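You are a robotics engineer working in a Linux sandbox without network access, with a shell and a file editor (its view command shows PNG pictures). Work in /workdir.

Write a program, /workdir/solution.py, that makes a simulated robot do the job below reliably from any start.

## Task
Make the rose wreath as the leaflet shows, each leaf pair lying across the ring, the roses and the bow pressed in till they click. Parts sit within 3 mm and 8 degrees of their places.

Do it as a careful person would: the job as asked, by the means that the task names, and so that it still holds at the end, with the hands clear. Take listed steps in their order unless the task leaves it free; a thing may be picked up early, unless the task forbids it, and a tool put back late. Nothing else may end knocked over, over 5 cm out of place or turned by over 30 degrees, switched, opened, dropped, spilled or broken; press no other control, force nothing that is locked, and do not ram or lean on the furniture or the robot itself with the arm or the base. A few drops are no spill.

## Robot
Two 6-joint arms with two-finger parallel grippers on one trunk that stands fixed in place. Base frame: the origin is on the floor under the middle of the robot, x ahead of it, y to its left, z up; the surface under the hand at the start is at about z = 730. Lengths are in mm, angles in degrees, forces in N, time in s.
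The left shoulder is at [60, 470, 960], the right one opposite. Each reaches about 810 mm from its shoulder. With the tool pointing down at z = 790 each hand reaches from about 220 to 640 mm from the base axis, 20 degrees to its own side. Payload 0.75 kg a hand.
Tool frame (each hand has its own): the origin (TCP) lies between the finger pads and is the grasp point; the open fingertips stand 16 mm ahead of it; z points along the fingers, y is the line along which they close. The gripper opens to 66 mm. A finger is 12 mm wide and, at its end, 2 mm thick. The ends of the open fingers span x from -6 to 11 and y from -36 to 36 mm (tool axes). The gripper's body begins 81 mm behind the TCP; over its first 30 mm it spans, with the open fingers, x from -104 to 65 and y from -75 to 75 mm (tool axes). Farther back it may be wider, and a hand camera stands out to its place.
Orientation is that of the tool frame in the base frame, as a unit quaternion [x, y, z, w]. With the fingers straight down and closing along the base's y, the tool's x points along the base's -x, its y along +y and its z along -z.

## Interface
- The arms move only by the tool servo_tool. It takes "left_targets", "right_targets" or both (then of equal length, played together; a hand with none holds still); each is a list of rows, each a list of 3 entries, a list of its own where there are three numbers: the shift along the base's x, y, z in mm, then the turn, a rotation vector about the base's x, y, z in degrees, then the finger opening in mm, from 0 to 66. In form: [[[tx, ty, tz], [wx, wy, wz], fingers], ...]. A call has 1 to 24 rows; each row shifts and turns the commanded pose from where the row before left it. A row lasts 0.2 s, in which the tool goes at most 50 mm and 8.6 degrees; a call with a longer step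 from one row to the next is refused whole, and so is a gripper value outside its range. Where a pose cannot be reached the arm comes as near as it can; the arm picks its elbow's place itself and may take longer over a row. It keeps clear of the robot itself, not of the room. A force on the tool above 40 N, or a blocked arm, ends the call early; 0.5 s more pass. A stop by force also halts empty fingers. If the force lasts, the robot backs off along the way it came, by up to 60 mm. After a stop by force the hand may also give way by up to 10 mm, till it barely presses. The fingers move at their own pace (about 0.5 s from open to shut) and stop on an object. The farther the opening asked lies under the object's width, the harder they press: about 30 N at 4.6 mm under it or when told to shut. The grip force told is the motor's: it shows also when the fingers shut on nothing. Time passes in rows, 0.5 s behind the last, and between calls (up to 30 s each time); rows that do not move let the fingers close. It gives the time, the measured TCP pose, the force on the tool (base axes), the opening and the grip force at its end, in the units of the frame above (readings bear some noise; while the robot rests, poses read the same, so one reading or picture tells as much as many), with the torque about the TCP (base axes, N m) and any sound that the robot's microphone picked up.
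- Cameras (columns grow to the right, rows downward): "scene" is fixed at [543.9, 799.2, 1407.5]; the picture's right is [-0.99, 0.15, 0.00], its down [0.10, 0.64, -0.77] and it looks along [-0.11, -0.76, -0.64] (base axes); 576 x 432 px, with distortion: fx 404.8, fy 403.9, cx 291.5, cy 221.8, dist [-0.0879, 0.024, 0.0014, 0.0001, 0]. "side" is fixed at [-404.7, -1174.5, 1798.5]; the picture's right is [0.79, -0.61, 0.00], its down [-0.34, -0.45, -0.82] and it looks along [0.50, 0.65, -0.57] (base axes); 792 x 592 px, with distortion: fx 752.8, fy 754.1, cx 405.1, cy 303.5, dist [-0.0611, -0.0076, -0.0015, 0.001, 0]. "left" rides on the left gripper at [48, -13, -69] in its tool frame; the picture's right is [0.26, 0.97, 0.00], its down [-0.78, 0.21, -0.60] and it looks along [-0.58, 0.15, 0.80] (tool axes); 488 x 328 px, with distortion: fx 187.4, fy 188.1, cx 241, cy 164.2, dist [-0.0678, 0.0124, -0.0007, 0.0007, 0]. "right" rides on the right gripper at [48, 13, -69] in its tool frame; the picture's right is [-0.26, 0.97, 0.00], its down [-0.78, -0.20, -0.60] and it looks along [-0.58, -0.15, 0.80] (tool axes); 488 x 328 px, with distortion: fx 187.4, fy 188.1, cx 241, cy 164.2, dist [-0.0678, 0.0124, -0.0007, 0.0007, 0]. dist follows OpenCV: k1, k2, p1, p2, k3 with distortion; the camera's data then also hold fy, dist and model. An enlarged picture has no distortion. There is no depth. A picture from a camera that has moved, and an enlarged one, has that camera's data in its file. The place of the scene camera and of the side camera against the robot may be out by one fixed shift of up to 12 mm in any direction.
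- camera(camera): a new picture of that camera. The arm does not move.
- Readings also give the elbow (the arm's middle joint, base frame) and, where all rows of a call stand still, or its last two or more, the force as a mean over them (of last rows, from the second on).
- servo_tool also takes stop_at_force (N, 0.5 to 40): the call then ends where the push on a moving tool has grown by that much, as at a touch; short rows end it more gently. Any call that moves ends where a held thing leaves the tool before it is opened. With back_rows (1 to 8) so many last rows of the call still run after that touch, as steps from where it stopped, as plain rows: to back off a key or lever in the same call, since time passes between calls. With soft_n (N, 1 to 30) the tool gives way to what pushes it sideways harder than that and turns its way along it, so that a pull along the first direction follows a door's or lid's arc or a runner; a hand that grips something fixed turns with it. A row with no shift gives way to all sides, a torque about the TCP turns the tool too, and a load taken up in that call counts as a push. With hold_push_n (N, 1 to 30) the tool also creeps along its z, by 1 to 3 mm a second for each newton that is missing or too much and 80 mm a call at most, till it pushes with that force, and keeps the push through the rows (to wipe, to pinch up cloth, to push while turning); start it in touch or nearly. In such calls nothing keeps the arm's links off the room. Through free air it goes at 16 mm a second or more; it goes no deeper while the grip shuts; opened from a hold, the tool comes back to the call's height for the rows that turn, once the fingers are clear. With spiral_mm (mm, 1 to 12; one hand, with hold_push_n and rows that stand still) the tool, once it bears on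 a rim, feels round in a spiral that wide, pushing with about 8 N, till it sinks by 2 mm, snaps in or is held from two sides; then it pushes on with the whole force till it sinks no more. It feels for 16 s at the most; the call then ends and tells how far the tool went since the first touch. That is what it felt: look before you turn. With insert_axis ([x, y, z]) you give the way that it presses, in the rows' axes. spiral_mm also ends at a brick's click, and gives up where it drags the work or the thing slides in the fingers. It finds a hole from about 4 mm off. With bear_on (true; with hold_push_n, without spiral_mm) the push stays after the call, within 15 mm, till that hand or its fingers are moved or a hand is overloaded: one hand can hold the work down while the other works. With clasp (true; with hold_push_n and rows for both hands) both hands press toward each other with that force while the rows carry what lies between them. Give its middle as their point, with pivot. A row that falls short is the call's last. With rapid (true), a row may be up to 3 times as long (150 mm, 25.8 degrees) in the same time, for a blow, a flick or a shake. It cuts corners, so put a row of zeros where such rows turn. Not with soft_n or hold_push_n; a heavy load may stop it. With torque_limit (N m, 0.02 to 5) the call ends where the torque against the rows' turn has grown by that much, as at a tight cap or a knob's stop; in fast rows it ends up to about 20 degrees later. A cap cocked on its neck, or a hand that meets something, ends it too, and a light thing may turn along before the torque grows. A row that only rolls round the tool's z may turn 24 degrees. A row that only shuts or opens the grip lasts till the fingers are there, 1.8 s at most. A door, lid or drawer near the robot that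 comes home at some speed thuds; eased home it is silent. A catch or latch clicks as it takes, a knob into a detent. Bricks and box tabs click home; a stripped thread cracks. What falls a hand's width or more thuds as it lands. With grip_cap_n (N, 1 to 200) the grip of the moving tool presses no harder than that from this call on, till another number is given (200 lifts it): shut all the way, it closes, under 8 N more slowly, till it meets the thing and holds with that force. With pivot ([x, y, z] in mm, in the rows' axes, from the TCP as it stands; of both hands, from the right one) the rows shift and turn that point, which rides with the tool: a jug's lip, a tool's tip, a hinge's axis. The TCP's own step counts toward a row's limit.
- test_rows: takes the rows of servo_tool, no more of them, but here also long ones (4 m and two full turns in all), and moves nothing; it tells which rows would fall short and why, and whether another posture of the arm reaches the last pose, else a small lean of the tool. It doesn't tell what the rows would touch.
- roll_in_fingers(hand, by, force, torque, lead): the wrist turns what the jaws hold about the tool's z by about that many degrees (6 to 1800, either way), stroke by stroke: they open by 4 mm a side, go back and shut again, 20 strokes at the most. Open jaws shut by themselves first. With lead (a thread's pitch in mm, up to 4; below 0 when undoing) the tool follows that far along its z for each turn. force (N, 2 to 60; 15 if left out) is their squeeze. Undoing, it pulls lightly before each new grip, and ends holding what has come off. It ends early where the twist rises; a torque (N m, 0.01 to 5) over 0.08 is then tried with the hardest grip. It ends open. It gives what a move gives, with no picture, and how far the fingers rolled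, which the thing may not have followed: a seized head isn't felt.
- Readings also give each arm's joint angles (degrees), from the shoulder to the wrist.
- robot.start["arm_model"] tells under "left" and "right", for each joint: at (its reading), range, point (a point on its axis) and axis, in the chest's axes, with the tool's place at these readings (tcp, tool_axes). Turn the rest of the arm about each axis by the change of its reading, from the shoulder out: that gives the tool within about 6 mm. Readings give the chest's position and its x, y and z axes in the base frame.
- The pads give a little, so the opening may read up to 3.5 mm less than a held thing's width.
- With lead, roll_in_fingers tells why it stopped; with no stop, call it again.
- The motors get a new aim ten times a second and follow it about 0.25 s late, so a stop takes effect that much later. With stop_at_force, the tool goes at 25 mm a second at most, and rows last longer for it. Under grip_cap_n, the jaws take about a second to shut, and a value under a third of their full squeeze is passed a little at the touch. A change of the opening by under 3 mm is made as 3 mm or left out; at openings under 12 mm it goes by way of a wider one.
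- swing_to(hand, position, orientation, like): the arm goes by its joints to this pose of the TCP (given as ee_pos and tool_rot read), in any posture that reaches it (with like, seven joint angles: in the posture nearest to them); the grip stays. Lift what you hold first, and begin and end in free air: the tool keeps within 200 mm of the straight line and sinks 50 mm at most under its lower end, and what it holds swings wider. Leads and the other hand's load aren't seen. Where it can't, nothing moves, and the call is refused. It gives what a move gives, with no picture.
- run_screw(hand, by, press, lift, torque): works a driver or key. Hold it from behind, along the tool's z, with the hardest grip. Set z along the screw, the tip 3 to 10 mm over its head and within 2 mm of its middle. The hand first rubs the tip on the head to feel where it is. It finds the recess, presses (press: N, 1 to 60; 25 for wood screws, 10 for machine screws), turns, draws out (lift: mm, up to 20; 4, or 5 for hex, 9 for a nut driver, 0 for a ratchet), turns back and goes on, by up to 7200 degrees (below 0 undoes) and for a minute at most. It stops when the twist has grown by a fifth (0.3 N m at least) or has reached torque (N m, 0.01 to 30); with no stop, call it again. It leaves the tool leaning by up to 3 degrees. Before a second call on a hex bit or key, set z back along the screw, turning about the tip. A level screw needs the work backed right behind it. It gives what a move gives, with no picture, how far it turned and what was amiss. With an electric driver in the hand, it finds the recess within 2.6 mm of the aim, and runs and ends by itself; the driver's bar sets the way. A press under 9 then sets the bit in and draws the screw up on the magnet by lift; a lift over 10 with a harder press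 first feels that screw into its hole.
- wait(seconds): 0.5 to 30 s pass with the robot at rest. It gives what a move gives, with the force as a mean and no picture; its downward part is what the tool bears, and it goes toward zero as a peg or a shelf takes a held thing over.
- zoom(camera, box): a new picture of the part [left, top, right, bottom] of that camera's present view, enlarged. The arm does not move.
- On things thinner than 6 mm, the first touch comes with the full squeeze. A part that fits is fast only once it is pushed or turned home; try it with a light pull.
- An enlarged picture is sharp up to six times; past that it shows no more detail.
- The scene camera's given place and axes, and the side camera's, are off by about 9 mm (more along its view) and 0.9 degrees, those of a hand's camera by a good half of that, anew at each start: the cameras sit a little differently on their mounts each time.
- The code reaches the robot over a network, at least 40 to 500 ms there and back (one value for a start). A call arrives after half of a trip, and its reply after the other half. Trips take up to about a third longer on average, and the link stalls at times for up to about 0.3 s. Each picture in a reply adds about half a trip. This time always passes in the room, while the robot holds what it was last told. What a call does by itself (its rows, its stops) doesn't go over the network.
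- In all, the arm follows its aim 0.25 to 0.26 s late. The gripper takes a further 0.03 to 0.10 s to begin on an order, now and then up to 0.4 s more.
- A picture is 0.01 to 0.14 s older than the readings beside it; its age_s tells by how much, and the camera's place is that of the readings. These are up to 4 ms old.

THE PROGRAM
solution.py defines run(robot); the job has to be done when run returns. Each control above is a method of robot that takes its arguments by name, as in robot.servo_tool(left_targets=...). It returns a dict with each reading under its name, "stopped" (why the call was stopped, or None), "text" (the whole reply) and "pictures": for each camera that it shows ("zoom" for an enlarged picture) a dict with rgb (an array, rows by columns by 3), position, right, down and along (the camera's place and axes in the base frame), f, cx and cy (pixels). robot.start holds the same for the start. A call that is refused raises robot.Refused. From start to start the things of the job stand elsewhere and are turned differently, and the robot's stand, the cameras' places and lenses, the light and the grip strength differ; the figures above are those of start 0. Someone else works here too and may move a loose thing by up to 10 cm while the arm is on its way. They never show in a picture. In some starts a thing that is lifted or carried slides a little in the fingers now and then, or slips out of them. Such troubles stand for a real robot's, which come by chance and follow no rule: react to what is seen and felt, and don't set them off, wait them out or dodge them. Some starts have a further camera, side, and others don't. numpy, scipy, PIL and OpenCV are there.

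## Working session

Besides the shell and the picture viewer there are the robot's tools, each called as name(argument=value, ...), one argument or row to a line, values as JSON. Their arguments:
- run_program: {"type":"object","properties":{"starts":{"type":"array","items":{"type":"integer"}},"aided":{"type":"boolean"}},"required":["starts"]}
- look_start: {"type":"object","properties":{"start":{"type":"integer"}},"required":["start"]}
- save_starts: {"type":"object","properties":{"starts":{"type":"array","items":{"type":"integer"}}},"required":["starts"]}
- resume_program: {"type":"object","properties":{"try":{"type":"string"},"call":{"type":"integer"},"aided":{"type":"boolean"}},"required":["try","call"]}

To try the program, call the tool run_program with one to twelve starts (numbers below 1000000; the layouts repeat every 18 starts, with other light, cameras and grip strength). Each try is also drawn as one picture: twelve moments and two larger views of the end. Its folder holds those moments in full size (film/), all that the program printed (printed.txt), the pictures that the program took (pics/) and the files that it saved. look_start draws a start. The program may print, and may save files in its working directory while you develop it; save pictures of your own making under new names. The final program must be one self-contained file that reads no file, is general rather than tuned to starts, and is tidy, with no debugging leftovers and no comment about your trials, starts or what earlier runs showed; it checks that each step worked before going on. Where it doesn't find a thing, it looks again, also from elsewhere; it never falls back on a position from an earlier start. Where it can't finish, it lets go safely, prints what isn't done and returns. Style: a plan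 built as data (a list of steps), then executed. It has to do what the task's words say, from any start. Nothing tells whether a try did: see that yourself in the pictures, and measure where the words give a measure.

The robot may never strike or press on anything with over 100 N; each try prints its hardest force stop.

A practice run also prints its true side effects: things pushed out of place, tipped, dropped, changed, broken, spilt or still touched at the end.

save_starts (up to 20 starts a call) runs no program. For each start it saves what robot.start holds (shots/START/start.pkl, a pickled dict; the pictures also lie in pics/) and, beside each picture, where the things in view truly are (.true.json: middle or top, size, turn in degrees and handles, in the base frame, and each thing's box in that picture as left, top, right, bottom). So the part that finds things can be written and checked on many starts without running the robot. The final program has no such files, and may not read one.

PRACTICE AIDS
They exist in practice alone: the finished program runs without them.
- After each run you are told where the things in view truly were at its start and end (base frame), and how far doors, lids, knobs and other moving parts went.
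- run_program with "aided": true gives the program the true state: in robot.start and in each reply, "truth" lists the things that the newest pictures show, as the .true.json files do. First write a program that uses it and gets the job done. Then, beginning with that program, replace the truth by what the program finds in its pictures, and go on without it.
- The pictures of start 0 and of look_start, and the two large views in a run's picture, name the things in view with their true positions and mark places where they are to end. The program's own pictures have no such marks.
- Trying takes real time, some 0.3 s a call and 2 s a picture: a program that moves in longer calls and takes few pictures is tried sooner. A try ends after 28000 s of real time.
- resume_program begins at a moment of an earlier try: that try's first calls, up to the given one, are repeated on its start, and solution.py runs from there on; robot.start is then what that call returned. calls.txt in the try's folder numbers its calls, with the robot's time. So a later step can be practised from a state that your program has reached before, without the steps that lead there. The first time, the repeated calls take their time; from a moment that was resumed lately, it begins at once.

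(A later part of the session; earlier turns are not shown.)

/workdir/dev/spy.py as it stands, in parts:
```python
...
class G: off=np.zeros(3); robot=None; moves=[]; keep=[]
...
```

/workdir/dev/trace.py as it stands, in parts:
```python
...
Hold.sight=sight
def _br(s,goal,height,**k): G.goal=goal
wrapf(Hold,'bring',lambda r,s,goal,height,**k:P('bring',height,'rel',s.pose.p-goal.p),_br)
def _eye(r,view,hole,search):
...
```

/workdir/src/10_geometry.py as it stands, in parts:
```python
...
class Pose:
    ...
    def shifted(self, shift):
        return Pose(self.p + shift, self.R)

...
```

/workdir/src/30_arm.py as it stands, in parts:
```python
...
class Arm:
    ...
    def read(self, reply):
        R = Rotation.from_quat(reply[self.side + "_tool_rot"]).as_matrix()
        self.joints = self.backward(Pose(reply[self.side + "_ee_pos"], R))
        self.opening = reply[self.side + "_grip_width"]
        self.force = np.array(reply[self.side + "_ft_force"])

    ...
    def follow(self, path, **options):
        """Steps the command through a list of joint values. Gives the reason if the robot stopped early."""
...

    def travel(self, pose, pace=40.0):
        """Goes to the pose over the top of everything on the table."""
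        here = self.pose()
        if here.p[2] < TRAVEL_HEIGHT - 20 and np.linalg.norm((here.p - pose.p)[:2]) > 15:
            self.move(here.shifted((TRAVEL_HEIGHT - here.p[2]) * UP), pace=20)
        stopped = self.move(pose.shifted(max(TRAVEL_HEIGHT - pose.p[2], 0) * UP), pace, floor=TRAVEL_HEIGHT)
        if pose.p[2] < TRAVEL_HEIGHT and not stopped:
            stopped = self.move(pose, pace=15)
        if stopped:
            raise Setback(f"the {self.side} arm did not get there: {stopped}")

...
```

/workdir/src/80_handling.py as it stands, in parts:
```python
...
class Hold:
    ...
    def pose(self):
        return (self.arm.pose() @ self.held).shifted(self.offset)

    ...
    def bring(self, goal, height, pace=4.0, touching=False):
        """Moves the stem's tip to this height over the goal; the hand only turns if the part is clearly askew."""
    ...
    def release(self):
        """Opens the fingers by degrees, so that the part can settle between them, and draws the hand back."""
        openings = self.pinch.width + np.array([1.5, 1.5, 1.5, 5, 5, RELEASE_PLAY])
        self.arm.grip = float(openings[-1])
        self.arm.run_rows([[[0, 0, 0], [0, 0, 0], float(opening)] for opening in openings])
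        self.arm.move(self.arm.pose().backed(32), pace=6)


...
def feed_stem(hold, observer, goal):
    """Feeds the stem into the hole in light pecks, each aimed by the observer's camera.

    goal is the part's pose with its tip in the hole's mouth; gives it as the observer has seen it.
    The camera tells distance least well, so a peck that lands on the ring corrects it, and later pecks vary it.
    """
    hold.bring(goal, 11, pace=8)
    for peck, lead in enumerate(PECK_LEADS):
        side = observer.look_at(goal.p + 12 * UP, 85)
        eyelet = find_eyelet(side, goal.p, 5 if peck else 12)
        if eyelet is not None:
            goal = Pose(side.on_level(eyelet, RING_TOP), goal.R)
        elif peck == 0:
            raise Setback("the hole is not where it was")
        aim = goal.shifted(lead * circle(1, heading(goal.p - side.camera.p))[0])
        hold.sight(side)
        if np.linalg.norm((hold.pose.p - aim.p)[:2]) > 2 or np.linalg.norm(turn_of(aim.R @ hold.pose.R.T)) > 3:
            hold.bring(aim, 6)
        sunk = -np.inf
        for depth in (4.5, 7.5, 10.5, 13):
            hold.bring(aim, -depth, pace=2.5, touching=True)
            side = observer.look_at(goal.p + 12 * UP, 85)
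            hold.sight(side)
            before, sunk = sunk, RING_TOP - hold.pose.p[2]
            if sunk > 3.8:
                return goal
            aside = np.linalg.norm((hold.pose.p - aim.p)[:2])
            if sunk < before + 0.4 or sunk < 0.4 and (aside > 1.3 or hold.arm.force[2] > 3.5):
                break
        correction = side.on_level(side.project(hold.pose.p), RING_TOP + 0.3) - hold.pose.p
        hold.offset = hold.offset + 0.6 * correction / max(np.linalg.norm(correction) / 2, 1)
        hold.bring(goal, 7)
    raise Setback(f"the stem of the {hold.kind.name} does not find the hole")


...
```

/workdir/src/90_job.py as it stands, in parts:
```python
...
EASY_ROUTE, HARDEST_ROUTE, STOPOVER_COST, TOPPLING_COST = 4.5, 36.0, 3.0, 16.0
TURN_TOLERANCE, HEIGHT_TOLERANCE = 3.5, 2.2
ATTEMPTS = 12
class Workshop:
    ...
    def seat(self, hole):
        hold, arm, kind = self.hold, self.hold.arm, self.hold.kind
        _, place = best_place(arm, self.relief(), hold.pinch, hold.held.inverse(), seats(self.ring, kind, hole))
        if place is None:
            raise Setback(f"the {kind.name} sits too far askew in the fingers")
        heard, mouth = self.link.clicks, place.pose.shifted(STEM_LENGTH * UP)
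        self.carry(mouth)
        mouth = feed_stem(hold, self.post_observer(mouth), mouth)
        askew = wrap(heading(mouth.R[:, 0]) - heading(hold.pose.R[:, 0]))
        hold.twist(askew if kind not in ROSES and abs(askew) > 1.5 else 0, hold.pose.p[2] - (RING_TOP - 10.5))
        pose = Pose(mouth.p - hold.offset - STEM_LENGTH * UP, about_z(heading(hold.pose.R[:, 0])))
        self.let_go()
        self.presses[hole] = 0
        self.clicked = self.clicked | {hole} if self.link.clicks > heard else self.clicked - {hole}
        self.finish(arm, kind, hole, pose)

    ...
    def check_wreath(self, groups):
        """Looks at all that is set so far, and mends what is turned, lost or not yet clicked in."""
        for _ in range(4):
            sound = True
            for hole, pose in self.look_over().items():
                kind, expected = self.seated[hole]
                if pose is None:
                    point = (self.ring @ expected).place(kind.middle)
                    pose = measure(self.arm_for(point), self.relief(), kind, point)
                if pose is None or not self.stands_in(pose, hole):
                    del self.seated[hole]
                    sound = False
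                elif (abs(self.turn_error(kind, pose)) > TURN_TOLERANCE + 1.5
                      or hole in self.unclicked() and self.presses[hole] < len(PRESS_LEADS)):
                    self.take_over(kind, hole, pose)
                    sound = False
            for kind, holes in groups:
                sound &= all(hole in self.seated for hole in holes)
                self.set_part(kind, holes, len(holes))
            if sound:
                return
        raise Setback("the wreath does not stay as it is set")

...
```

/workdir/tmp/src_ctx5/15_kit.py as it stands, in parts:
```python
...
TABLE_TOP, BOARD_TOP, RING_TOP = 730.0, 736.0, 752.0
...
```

```bash
cd /workdir; python3 - <<'EOF'
p='/workdir/src/30_arm.py'; s=open(p).read()
s=s.replace('''    def travel(self, pose, pace=40.0):''','''    def relax(self):
        """Takes the command back to where the arm is, so that it neither pushes nor creeps on."""
        self.way, self.hangs_free = np.zeros(6), False
        self.follow([self.joints + self.sag])

    def travel(self, pose, pace=40.0):''')
open(p,'w').write(s)
p='/workdir/src/80_handling.py'; s=open(p).read()
s=s.replace('''        self.arm.grip = float(openings[-1])
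''','''        self.arm.relax()
        self.arm.grip = float(openings[-1])
''')
s=s.replace('''    hold.bring(goal, 11, pace=8)
    for peck''','''    hold.bring(goal, 11, pace=8)
    trend = np.zeros(3)
    for peck''')
s=s.replace("hold.bring(aim, -depth, pace=2.5","hold.bring(aim.shifted(-trend), -depth, pace=2.5")
s=s.replace('''        correction = side''','''        trend = np.clip(trend + 0.4 * (hold.pose.p - aim.p) * [1, 1, 0], -1.5, 1.5)
        correction = side''')
open(p,'w').write(s)
p='/workdir/src/90_job.py'; s=open(p).read()
s=s.replace("hold.pose.p[2] - (RING_TOP - 10.5))","max(hold.pose.p[2] - (RING_TOP - 9.5), 0))")
s=s.replace("TURN_TOLERANCE, HEIGHT_TOLERANCE = 3.5, 2.2","TURN_TOLERANCE, HEIGHT_TOLERANCE = 4.0, 2.2")
s=s.replace("TURN_TOLERANCE + 1.5","TURN_TOLERANCE + 1")
open(p,'w').write(s)
p='/workdir/dev/trace.py'; s=open(p).read()
s=s.replace("def _br(s,goal,height,**k): G.goal=goal","def _br(s,goal,height,**k):\n    if height>6.5 or not hasattr(G,'goal') or np.linalg.norm(goal.p-G.goal.p)>5: G.goal=goal")
open(p,'w').write(s)
EOF
./b.sh dev/spy.py dev/trace.py
```

```text
(no output)
```

run_program(
  starts=[4,5,6,8,10,12],
  aided=true,
)

```text
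start 4: the program ran to its end; ended at 1711 s after 1033 calls; force stops 0; side effects: none; picture: runs/031_start4/film.png
truly, at the start (base frame, mm): leaf pair middle [399.0, -125.0, 755.0], turned -90.0 degrees; leaf pair middle [360.0, -225.0, 752.0], turned -94.0 degrees; leaf pair middle [472.0, -100.0, 752.0], turned -48.0 degrees; leaf pair middle [630.0, -160.0, 752.0], turned -148.0 degrees; leaf pair middle [415.0, -271.0, 752.0], turned -95.0 degrees; leaf pair middle [461.0, -240.0, 755.0], turned -90.0 degrees; leaf pair middle [571.0, -283.0, 752.0], turned -154.0 degrees; ribbon bow middle [501.0, 298.0, 747.0], turned 106.0 degrees; pink rose middle [394.0, 415.0, 756.0], turned 38.0 degrees; red rose middle [499.0, 454.0, 759.0], turned -90.0 degrees; pink rose middle [640.0, 520.0, 750.0], turned 82.0 degrees; pink rose middle [496.0, 547.0, 750.0], turned -73.0 degrees; red rose middle [499.0, 374.0, 759.0], turned -90.0 degrees; pink rose middle [416.0, 536.0, 750.0], turned -44.0 degrees; wreath ring middle [533.0, 100.0, 744.0], turned -90.0 degrees; wreath project board middle [514.0, 100.0, 741.0], turned -90.0 degrees
truly, at the end (base frame, mm): leaf pair middle [581.0, 176.0, 755.0], turned -129.0 degrees; leaf pair middle [618.0, 98.0, 755.0], turned 178.0 degrees; leaf pair middle [495.0, 2.0, 755.0], turned -102.0 degrees; leaf pair middle [428.0, 57.0, 755.0], turned -156.0 degrees; leaf pair middle [497.0, 197.0, 755.0], turned 102.0 degrees; leaf pair middle [579.0, 20.0, 755.0], turned 127.0 degrees; leaf pair middle [429.0, 143.0, 755.0], turned -27.0 degrees; ribbon bow middle [404.0, 100.0, 757.0], turned -90.0 degrees; pink rose middle [607.0, 55.0, 759.0], turned 90.0 degrees; red rose middle [542.0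, 197.0, 759.0], turned 0.0 degrees; pink rose middle [609.0, 142.0, 759.0], turned 55.0 degrees; pink rose middle [455.0, 21.0, 759.0], turned -68.0 degrees; red rose middle [539.0, 1.0, 759.0], turned -62.0 degrees; pink rose middle [456.0, 179.0, 759.0], turned 135.0 degrees

start 5: the program ran to its end; ended at 1729 s after 898 calls; force stops 0; side effects: none; picture: runs/031_start5/film.png
truly, at the start (base frame, mm): leaf pair middle [277.0, -111.0, 752.0], turned 102.0 degrees; leaf pair middle [454.0, -151.0, 749.0], turned 66.0 degrees; leaf pair middle [538.0, -203.0, 752.0], turned 169.0 degrees; leaf pair middle [519.0, -126.0, 752.0], turned -126.0 degrees; leaf pair middle [341.0, -344.0, 746.0], turned -173.0 degrees; leaf pair middle [320.0, -265.0, 752.0], turned -143.0 degrees; leaf pair middle [481.0, -283.0, 752.0], turned -22.0 degrees; ribbon bow middle [431.0, 274.0, 747.0], turned 67.0 degrees; pink rose middle [314.0, 454.0, 759.0], turned -90.0 degrees; red rose middle [340.0, 545.0, 750.0], turned 138.0 degrees; pink rose middle [448.0, 520.0, 750.0], turned 131.0 degrees; pink rose middle [314.0, 374.0, 759.0], turned -90.0 degrees; red rose middle [399.0, 375.0, 759.0], turned -90.0 degrees; pink rose middle [484.0, 375.0, 759.0], turned -90.0 degrees; wreath ring middle [433.0, 100.0, 744.0], turned -90.0 degrees; wreath project board middle [414.0, 100.0, 741.0], turned -90.0 degrees
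truly, at the end (base frame, mm): leaf pair middle [481.0, 179.0, 755.0], turned 51.0 degrees; leaf pair middle [481.0, 22.0, 755.0], turned 128.0 degrees; leaf pair middle [328.0, 57.0, 755.0], turned -155.0 degrees; leaf pair middle [328.0, 144.0, 755.0], turned -27.0 degrees; leaf pair middle [518.0, 101.0, 755.0], turned -2.0 degrees; leaf pair middle [396.0, 3.0, 755.0], turned 76.0 degrees; leaf pair middle [396.0, 198.0, 755.0], turned -78.0 degrees; ribbon bow middle [304.0, 101.0, 757.0], turned -89.0 degrees; pink rose middle [356.0, 22.0, 759.0], turned -115.0 degrees; red rose middle [440.0, 198.0, 759.0], turned -143.0 degrees; pink rose middle [356.0, 179.0, 759.0], turned -92.0 degrees; pink rose middle [508.0, 145.0, 759.0], turned 91.0 degrees; red rose middle [441.0, 3.0, 759.0], turned -53.0 degrees; pink rose middle [509.0, 58.0, 759.0], turned -8.0 degrees; wreath project board middle [414.0, 100.0, 741.0], turned -90.0 degrees; wreath ring middle [432.0, 101.0, 744.0], turned -90.0 degrees

start 6: the program ran to its end; ended at 3263 s after 1880 calls; force stops 0; side effects: none; picture: runs/031_start6/film.png
truly, at the start (base frame, mm): leaf pair middle [371.0, -207.0, 752.0], turned -16.0 degrees; leaf pair middle [362.0, -392.0, 746.0], turned 8.0 degrees; leaf pair middle [523.0, -175.0, 755.0], turned -90.0 degrees; leaf pair middle [608.0, -221.0, 752.0], turned 51.0 degrees; leaf pair middle [556.0, -315.0, 752.0], turned 103.0 degrees; leaf pair middle [461.0, -290.0, 755.0], turned -90.0 degrees; leaf pair middle [470.0, -381.0, 746.0], turned 167.0 degrees; ribbon bow middle [482.0, 251.0, 747.0], turned -135.0 degrees; pink rose middle [394.0, 463.0, 750.0], turned -119.0 degrees; red rose middle [499.0, 405.0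, 759.0], turned -90.0 degrees; pink rose middle [638.0, 465.0, 750.0], turned -120.0 degrees; pink rose middle [409.0, 358.0, 756.0], turned -60.0 degrees; red rose middle [523.0, 495.0, 750.0], turned 85.0 degrees; pink rose middle [639.0, 394.0, 756.0], turned 88.0 degrees; wreath ring middle [533.0, 50.0, 744.0], turned -90.0 degrees; wreath project board middle [514.0, 50.0, 741.0], turned -90.0 degrees
truly, at the end (base frame, mm): leaf pair middle [585.0, -24.0, 755.0], turned 130.0 degrees; leaf pair middle [494.0, 148.0, 755.0], turned 105.0 degrees; leaf pair middle [429.0, 92.0, 755.0], turned -23.0 degrees; leaf pair middle [501.0, -46.0, 755.0], turned 78.0 degrees; leaf pair middle [580.0, 132.0, 755.0], turned 52.0 degrees; leaf pair middle [431.0, 5.0, 755.0], turned 29.0 degrees; leaf pair middle [620.0, 55.0, 755.0], turned 180.0 degrees; ribbon bow middle [406.0, 48.0, 757.0], turned -89.0 degrees; pink rose middle [611.0, 12.0, 759.0], turned 94.0 degrees; red rose middle [539.0, 150.0, 759.0], turned 27.0 degrees; pink rose middle [460.0, -29.0, 759.0], turned -105.0 degrees; pink rose middle [608.0, 98.0, 759.0], turned 169.0 degrees; red rose middle [546.0, -45.0, 759.0], turned -53.0 degrees; pink rose middle [456.0, 128.0, 759.0], turned 19.0 degrees

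start 8: the program ran to its end; ended at 2014 s after 1309 calls; force stops 0; side effects: none; picture: runs/031_start8/film.png
truly, at the start (base frame, mm): leaf pair middle [286.0, -310.0, 739.0], turned -94.0 degrees; leaf pair middle [470.0, -192.0, 745.0], turned 162.0 degrees; leaf pair middle [593.0, -314.0, 752.0], turned 103.0 degrees; leaf pair middle [535.0, -225.0, 755.0], turned -90.0 degrees; leaf pair middle [352.0, -438.0, 746.0], turned 24.0 degrees; leaf pair middle [487.0, -309.0, 745.0], turned 147.0 degrees; leaf pair middle [529.0, -398.0, 743.0], turned -156.0 degrees; ribbon bow middle [418.0, 172.0, 747.0], turned 180.0 degrees; pink rose middle [364.0, 354.0, 759.0], turned -90.0 degrees; red rose middle [445.0, 415.0, 750.0], turned 172.0 degrees; pink rose middle [523.0, 439.0, 750.0], turned 13.0 degrees; pink rose middle [372.0, 433.0, 750.0], turned -99.0 degrees; red rose middle [449.0, 274.0, 759.0], turned -90.0 degrees; pink rose middle [587.0, 317.0, 756.0], turned 90.0 degrees; wreath ring middle [483.0, 0.0, 744.0], turned -90.0 degrees; wreath project board middle [464.0, 0.0, 741.0], turned -90.0 degrees
truly, at the end (base frame, mm): leaf pair middle [533.0, 76.0, 755.0], turned 51.0 degrees; leaf pair middle [528.0, -81.0, 755.0], turned 127.0 degrees; leaf pair middle [450.0, 97.0, 755.0], turned 101.0 degrees; leaf pair middle [568.0, -5.0, 755.0], turned -3.0 degrees; leaf pair middle [377.0, -41.0, 755.0], turned 26.0 degrees; leaf pair middle [380.0, 45.0, 755.0], turned 154.0 degrees; leaf pair middle [443.0, -98.0, 755.0], turned 76.0 degrees; ribbon bow middle [418.0, 172.0, 747.0], turned 180.0 degrees; pink rose middle [560.0, 40.0, 759.0], turned 87.0 degrees; red rose middle [445.0, 415.0, 750.0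], turned 172.0 degrees; pink rose middle [404.0, -76.0, 759.0], turned 12.0 degrees; pink rose middle [409.0, 80.0, 759.0], turned 85.0 degrees; red rose middle [449.0, 274.0, 759.0], turned -90.0 degrees; pink rose middle [534.0, 240.0, 748.0], turned 45.0 degrees

start 10: the program ran to its end; ended at 1534 s after 950 calls; force stops 0; side effects: none; picture: runs/031_start10/film.png
truly, at the start (base frame, mm): leaf pair middle [383.0, -322.0, 752.0], turned -87.0 degrees; leaf pair middle [461.0, -275.0, 755.0], turned -90.0 degrees; leaf pair middle [624.0, -415.0, 752.0], turned 86.0 degrees; leaf pair middle [669.0, -302.0, 752.0], turned 178.0 degrees; leaf pair middle [401.0, -431.0, 752.0], turned 82.0 degrees; leaf pair middle [487.0, -447.0, 752.0], turned -62.0 degrees; leaf pair middle [573.0, -397.0, 752.0], turned -105.0 degrees; ribbon bow middle [411.0, 114.0, 751.0], turned -60.0 degrees; pink rose middle [414.0, 304.0, 759.0], turned -90.0 degrees; red rose middle [415.0, 392.0, 750.0], turned -176.0 degrees; pink rose middle [584.0, 304.0, 759.0], turned -90.0 degrees; pink rose middle [564.0, 395.0, 750.0], turned -135.0 degrees; red rose middle [487.0, 261.0, 756.0], turned -46.0 degrees; pink rose middle [623.0, 230.0, 756.0], turned 28.0 degrees; wreath ring middle [533.0, -50.0, 744.0], turned -90.0 degrees; wreath project board middle [514.0, -50.0, 741.0], turned -90.0 degrees
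truly, at the end (base frame, mm): leaf pair middle [618.0, -51.0, 755.0], turned 1.0 degrees; leaf pair middle [498.0, 48.0, 755.0], turned 100.0 degrees; leaf pair middle [494.0, -147.0, 755.0], turned 76.0 degrees; leaf pair middle [579.0, -129.0, 755.0], turned -54.0 degrees; leaf pair middle [427.0, -92.0, 755.0], turned 24.0 degrees; leaf pair middle [581.0, 27.0, 755.0], turned -131.0 degrees; leaf pair middle [429.0, -4.0, 755.0], turned -27.0 degrees; ribbon bow middle [404.0, -48.0, 757.0], turned -90.0 degrees; pink rose middle [608.0, -8.0, 759.0], turned -154.0 degrees; red rose middle [538.0, -148.0, 759.0], turned -159.0 degrees; pink rose middle [453.0, -126.0, 759.0], turned 154.0 degrees; pink rose middle [608.0, -94.0, 759.0], turned 2.0 degrees; red rose middle [542.0, 48.0, 759.0], turned 10.0 degrees; pink rose middle [457.0, 30.0, 759.0], turned 43.0 degrees

start 12: the program ran to its end; ended at 1608 s after 919 calls; force stops 0; side effects: none; picture: runs/031_start12/film.png
truly, at the start (base frame, mm): leaf pair middle [366.0, -252.0, 752.0], turned 139.0 degrees; leaf pair middle [609.0, -390.0, 752.0], turned -77.0 degrees; leaf pair middle [653.0, -292.0, 752.0], turned -65.0 degrees; leaf pair middle [463.0, -302.0, 749.0], turned 61.0 degrees; leaf pair middle [399.0, -390.0, 755.0], turned -90.0 degrees; leaf pair middle [504.0, -491.0, 746.0], turned 170.0 degrees; leaf pair middle [539.0, -366.0, 752.0], turned 44.0 degrees; ribbon bow middle [511.0, 135.0, 747.0], turned -46.0 degrees; pink rose middle [414.0, 304.0, 759.0], turned -90.0 degrees; red rose middle [499.0, 304.0, 759.0], turned -90.0 degrees; pink rose middle [465.0, 396.0, 750.0], turned 5.0 degrees; pink rose middle [414.0, 224.0, 759.0], turned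 -90.0 degrees; red rose middle [499.0, 224.0, 759.0], turned -90.0 degrees; pink rose middle [621.0, 235.0, 756.0], turned 129.0 degrees; wreath ring middle [533.0, -50.0, 744.0], turned -90.0 degrees; wreath project board middle [514.0, -50.0, 741.0], turned -90.0 degrees
truly, at the end (base frame, mm): leaf pair middle [500.0, 49.0, 755.0], turned 101.0 degrees; leaf pair middle [494.0, -145.0, 755.0], turned 75.0 degrees; leaf pair middle [579.0, -129.0, 755.0], turned -52.0 degrees; leaf pair middle [619.0, -52.0, 755.0], turned 178.0 degrees; leaf pair middle [427.0, -89.0, 755.0], turned -154.0 degrees; leaf pair middle [583.0, 27.0, 755.0], turned -129.0 degrees; leaf pair middle [430.0, -2.0, 755.0], turned 153.0 degrees; ribbon bow middle [405.0, -46.0, 757.0], turned -90.0 degrees; pink rose middle [610.0, -8.0, 759.0], turned -150.0 degrees; red rose middle [539.0, -146.0, 759.0], turned 16.0 degrees; pink rose middle [607.0, -95.0, 759.0], turned 148.0 degrees; pink rose middle [459.0, 31.0, 759.0], turned -61.0 degrees; red rose middle [544.0, 48.0, 759.0], turned -60.0 degrees; pink rose middle [454.0, -124.0, 759.0], turned 116.0 degrees
```

```bash
cd /workdir; ls; wc -l src/*.py; ls runs | tail -20; cat b.sh
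```

```text
__pycache__
b.sh
dev
pics
runs
shots
solution.py
src
start0
summ.py
tmp
  108 src/10_geometry.py
   37 src/15_kit.py
  111 src/20_silhouette.py
  131 src/25_parts.py
  280 src/30_arm.py
  119 src/40_ring.py
   82 src/45_bench.py
   84 src/50_setup.py
  132 src/60_finding.py
  216 src/70_planning.py
  192 src/80_handling.py
  351 src/90_job.py
 1843 total
027_start3
027_start4
028_start0
028_start11
028_start13
028_start3
028_start9
029_start1
029_start15
029_start2
029_start7
030_start0
030_start1
030_start3
031_start10
031_start12
031_start4
031_start5
031_start6
031_start8
#!/bin/bash
cd /workdir; cat src/*.py "$@" > solution.py; python3 -m py_compile solution.py
```

```bash
cd /workdir; cat src/0*.py src/10_geometry.py src/15_kit.py src/25_parts.py 2>/dev/null
```

```text
from collections import Counter
from dataclasses import dataclass
from functools import lru_cache

import cv2
import numpy as np
from scipy.interpolate import CubicSpline
from scipy.optimize import least_squares
from scipy.spatial import cKDTree
from scipy.spatial.transform import Rotation


# ---------------------------------------------------------------- geometry

UP = np.array([0.0, 0.0, 1.0])
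POINTING_DOWN = np.diag([-1.0, 1.0, -1.0])


def turn(vector):
    """Rotation matrix of a rotation vector in degrees."""
    return Rotation.from_rotvec(vector, degrees=True).as_matrix()


def turn_of(matrix):
    return Rotation.from_matrix(matrix).as_rotvec(degrees=True)


def about_z(degrees):
    c, s = np.cos(np.radians(degrees)), np.sin(np.radians(degrees))
    return np.array([[c, -s, 0], [s, c, 0], [0, 0, 1]])


def about_y(degrees):
    c, s = np.cos(np.radians(degrees)), np.sin(np.radians(degrees))
    return np.array([[c, 0, s], [0, 1, 0], [-s, 0, c]])


def wrap(degrees, period=360):
    return (degrees + period / 2) % period - period / 2


def heading(vector):
    return np.degrees(np.arctan2(vector[1], vector[0]))


def angle_between(a, b):
    return np.degrees(np.arctan2(np.linalg.norm(np.cross(a, b)), np.dot(a, b)))


def circle(count, start=0.0):
    angles = np.radians(start + np.arange(count) * 360 / count)
    return np.c_[np.cos(angles), np.sin(angles), np.zeros(count)]


def grid(*ticks):
    """All points with these coordinates, as a list."""
    return np.stack(np.meshgrid(*ticks, indexing="ij"), -1).reshape(-1, len(ticks)).astype(float)


def nearest_point(origins, rays):
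    """The point that lies nearest to all the rays."""
    across = [np.eye(3) - np.outer(ray, ray) / (ray @ ray) for ray in rays]
    return np.linalg.lstsq(np.vstack(across), np.concatenate([a @ o for a, o in zip(across, origins)]), rcond=None)[0]


def tool_axes(azimuth, tilt):
    """Tool pointing down, its camera looking along the azimuth, leaning that way by tilt."""
    return about_z(azimuth) @ about_y(-tilt) @ POINTING_DOWN


class Pose:
    """A rigid placement: position p and rotation matrix R."""

    def __init__(self, p=(0, 0, 0), R=np.eye(3)):
        self.p, self.R = np.array(p, float), np.array(R, float)

    def __matmul__(self, other):
        return Pose(self.p + self.R @ other.p, self.R @ other.R)

    def inverse(self):
        return Pose(-self.R.T @ self.p, self.R.T)

    def place(self, points):
        return np.asarray(points) @ self.R.T + self.p

    def local(self, points):
        return (np.asarray(points) - self.p) @ self.R

    def shifted(self, shift):
        return Pose(self.p + shift, self.R)

    def nudged(self, step, pivot=(0, 0, 0)):
        """Shifted by step[:3] and turned by step[3:] about a point of its own."""
        R = turn(step[3:6]) @ self.R
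        return Pose(self.p + step[:3] + (self.R - R) @ pivot, R)

    def backed(self, distance):
        return self.shifted(-distance * self.axis)

    @property
    def axis(self):
        return self.R[:, 2]

    @property
    def tilt(self):
        return angle_between(self.axis, UP)


# ---------------------------------------------------------------- the kit

FINGER, KNUCKLE, BLADE, BUD, PINK, RED, GOLD, STEM, FOAM, BRASS = range(1, 11)
TABLE_TOP, BOARD_TOP, RING_TOP = 730.0, 736.0, 752.0
HOLE_COUNT, HOLE_CIRCLE, RING_RADII, EYELET_RADIUS = 14, 100.0, (82.0, 118.0), 6.3
BOARD_COLOUR = np.array([1.0, 1.0, 1.14])


def ramp(value, low, high):
    return np.clip((value - low) / (high - low), 0, 1)


def colour_score(rgb, label):
    """How much each white-balanced pixel looks like the material, from 0 to 1."""
    r, g, b = np.moveaxis(rgb, -1, 0)
    total = r + g + b + 12
    redness, yellowness = (r - g) / total, (g - b) / total
    greenness = yellowness - redness
    if label == FINGER:
        return -1.2 * np.log(total)
    if label == FOAM:
        return ramp(greenness, 0.03, 0.15)
    if label == BRASS:
        return ramp(redness, -0.06, 0.08)
    if label == RED:
        return ramp(redness, 0.17, 0.42) * ramp(yellowness, 0.12, 0.05)
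    if label == PINK:
        return ramp(redness, 0.02, 0.08) * ramp(yellowness, 0.03, -0.02) * ramp(redness, 0.42, 0.32)
    if label == GOLD:
        return ramp(yellowness - 0.35 * redness, 0.11, 0.19) * ramp(redness, -0.03, 0.01)
    if label == BLADE:
        return ramp(greenness, 0.24, 0.4) * ramp(redness, -0.06, -0.12)
    if label == STEM:
        return ramp(greenness, 0.05, 0.2) * ramp(total, 330, 220)
    return ramp(greenness, 0.05, 0.12) * ramp(redness, -0.15, -0.08) * ramp(redness, 0.04, 0.01) * ramp(total, 130, 330)


# ---------------------------------------------------------------- the parts' shapes
# A part's origin is the tip of its stem, z runs up the stem, x along the blades or the bow's loops.

def lathe(profile, label, count=20):
    profile = np.array(profile, float)
    return circle(count) * profile[:, 0, None, None] + profile[:, 1, None, None] * UP, True, label


def stem_patch():
    return lathe([(0, 0), (1.45, 0), (2.9, 2), (2.9, 5), (2.9, 8), (2.9, 11), (2.9, 13.3)], STEM, 12)


def leaf_mesh():
    t = np.linspace(0, 1, 15)
    half_width = CubicSpline(np.array([0, 1, 2, 4, 6, 8, 10, 12]) / 12, [4, 7.4, 9.6, 11.45, 10.9, 8.6, 4.95, 0])(t)
    y = half_width[:, None] * [-1, -0.5, 0, 0.5, 1, 1, 0.5, 0, -0.5, -1]
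    z = CubicSpline([0, 0.5, 1], [15.4, 19.75, 20.6])(t)[:, None] + 0.01 * y * y + 0.08 * np.abs(y) - np.repeat([0, 0.85], 5)
    blade = np.stack([4 + 36 * t[:, None] + 0 * y, y, z], -1)
    bud = [(2.9, 13.2), (6.5, 13.2), (6.5, 16), (6.55, 19), (6.55, 22), (6.55, 25), (6.55, 27), (6.05, 29), (5.3, 30.9),
           (3, 32.8), (0, 33)]
    return Mesh(stem_patch(), lathe(bud, BUD), (blade, True, BLADE), (blade * [-1, -1, 1], True, BLADE))


def rose_mesh(label):
    def whorl(radius, height, notch, dip, foot, bulge, phase):
        off_middle = (wrap(np.arange(40) * 9.0, 72) / 36) ** 2
        t = np.linspace(0, 1, 5)[:, None] ** 0.7
        r = foot + (radius - notch * off_middle - foot) * (t + bulge * t * (1 - t))
        z = 17.6 + (height - dip * off_middle - 17.6) * t
        return circle(40, phase) * r[..., None] + z[..., None] * UP, True, label

    return Mesh(stem_patch(), lathe([(2.9, 13), (6, 13), (9.5, 13), (11.1, 17.6)], STEM),
                lathe([(0, 17.7), (6, 17.7), (13, 17.6)], label),
                whorl(22.7, 30.2, 2.4, 3.05, 13.05, 0.11, 0), whorl(18.8, 34.5, 1.25, 2.65, 9.05, 0.36, 33),
                lathe([(16, 35), (12, 37), (8.3, 38.9), (4, 38.9), (0, 38.9)], label))


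def bow_mesh():
    square = circle(24) / ((np.abs(circle(24)) ** 8).sum(1) ** 0.125)[:, None]
    knot = np.array([square * [6.9 - inset, 8.7 - inset * (1.26 if inset > 3 else 1), 0] + z * UP for z, inset in (
        (13.6, 4), (13.6, 1.5), (14.05, 0.45), (15.1, 0), (19, 0), (24, 0), (29, 0), (33.4, 0), (34.45, 0.45),
        (34.9, 1.5), (34.9, 4), (34.9, 6.9))])
    t, across = np.linspace(0, np.pi, 23)[:, None], np.linspace(-1, 1, 5)
    out = np.abs(np.sin(t))
    loop = np.stack([4 + 28.4 * out + 0 * across, across * (4.35 + 9.65 * out),
                     29.6 + 8.05 * np.cos(t) * (0.26 + out ** 1.27) + 0 * across], -1)
    t = np.linspace(0, 1, 10)[:, None] * [0.97, 0.93, 0.88, 0.98, 1.1]
    tail = np.stack([across * (3.5 + 2.85 * t), -37 * t, 25.6 - 8.2 * t + t * (1 - t)], -1) @ about_z(25.2).T + [1.9, -6, 0]
    return Mesh(stem_patch(), (knot, True, GOLD), *[(patch * [side, 1, 1], False, GOLD) for patch in (loop, tail) for side in (1, -1)])


SETTING_PITCHES = (-35, -29, -22, -14, -6, 2, 10, 17, 24, 30, 35, 40, 44, 48)
TURNING_PITCHES = (-150, -120, -90, -70, -50, 55, 70, 90, 120, 150, 180)


@dataclass(eq=False)
class Pinch:
    """A way to hold a part between the fingertips."""

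    width: float        # across the gripped faces
    opening: float      # of the fingers on their way in
    narrowest: float    # opening down to which they must stay clear of blades, loops and tails
    force: float
    heights: tuple      # up the stem, the best first
    spins: range        # turns of the hand round the stem at which the grip is firm
    pitches: tuple = SETTING_PITCHES + TURNING_PITCHES
    rolls: tuple = (0,)  # sideways leans of the hand that the closing fingers put right
    cost: float = 0.0


@dataclass(eq=False)
class Kind:
    """A kind of part: its shape and colours, how it may lie, and how it is held and set."""

    name: str
    mesh: Mesh
    colours: tuple
    symmetry: int       # degrees round the stem after which it looks the same
    middle: np.ndarray
    rests: tuple        # tilt and heading of "up" in the part's frame, for each way it can lie
    stops: tuple        # the rests in which it may be put down on the way, each with its cost
    pinches: tuple
    turns: tuple        # of its x from the ring's radius, at which it is to sit
    clicks: bool

    @property
    def crown(self):
        """The middle of its top."""
        points = self.mesh.vertices
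        return points[np.hypot(points[:, 0], points[:, 1]) < 4, 2].max() * UP


def rose_kind(name, label):
    return Kind(name, rose_mesh(label), (label,), 72, 28 * UP,
                rests=((0, 0), (55, 0), (55, 36), (115, 0), (180, 0)), stops=((55, 0, 0), (55, 36, 0), (0, 0, 5)),
                pinches=(Pinch(44, 62, 50, 10, (27,), range(0, 360, 36)),), turns=tuple(range(0, 360, 8)), clicks=True)


BY_THE_STEM = Pinch(5.8, 20, 3, 22, (6, 5, 4), range(0, 360, 30), (-150, -120, -90, 90, 120, 150, 180), (0, -15, 15), 2)
LEAF = Kind("leaf pair", leaf_mesh(), (BLADE, BUD), 180, 21 * UP,
            rests=((0, 0), (47, 90), (65, 90), (95, 90), (123, 90), (160, 0)), stops=((0, 0, 0), (65, 90, 1)),
            pinches=(Pinch(13, 29, 7, 22, (24.5, 25.5, 26.5, 27.5, 28.5, 29.5), range(0, 360, 15)), BY_THE_STEM),
            turns=(0, 180), clicks=False)
PINK_ROSE, RED_ROSE = rose_kind("pink rose", PINK), rose_kind("red rose", RED)
BOW = Kind("bow", bow_mesh(), (GOLD,), 360, 27 * UP,
           rests=((0, 0), (23, 90), (41, -7), (41, -173), (67, -90), (180, 0)), stops=((23, 90, 0), (0, 0, 1.5)),
           pinches=(Pinch(17.4, 36, 22, 22, (31, 32, 33, 34, 16), range(0, 360, 180), rolls=(0, -10, 10, -20, 20)),
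                    BY_THE_STEM),
           turns=(90,), clicks=True)
KINDS, ROSES = (LEAF, PINK_ROSE, RED_ROSE, BOW), (PINK_ROSE, RED_ROSE)


def leaning(tilt, bearing):
    """The rotation of a part that rests so."""
    return turn(np.cross(circle(1, bearing)[0], UP) * tilt)


def refine_pose(kind, pose, views, shift, swing, spin, reaches=(24, 16, 10, 6, 4, 3)):
    """Fits a part's pose to pictures. shift (mm), swing and spin (degrees) tell how far off the guess may be.

    Gives the pose and the share of the outline found.
    """
    def moved(x):
        return pose.nudged(np.r_[x[:3], pose.R @ x[3:]], kind.middle)

    def place(x, view):
        return view.camera.local(moved(x).place(kind.mesh.vertices))

    spread = np.r_[np.broadcast_to(shift, 3), swing, swing, spin]
    x, found = fit_outline(views, kind.mesh, kind.colours + (STEM,), place, spread, reaches)
    return moved(x), found
```

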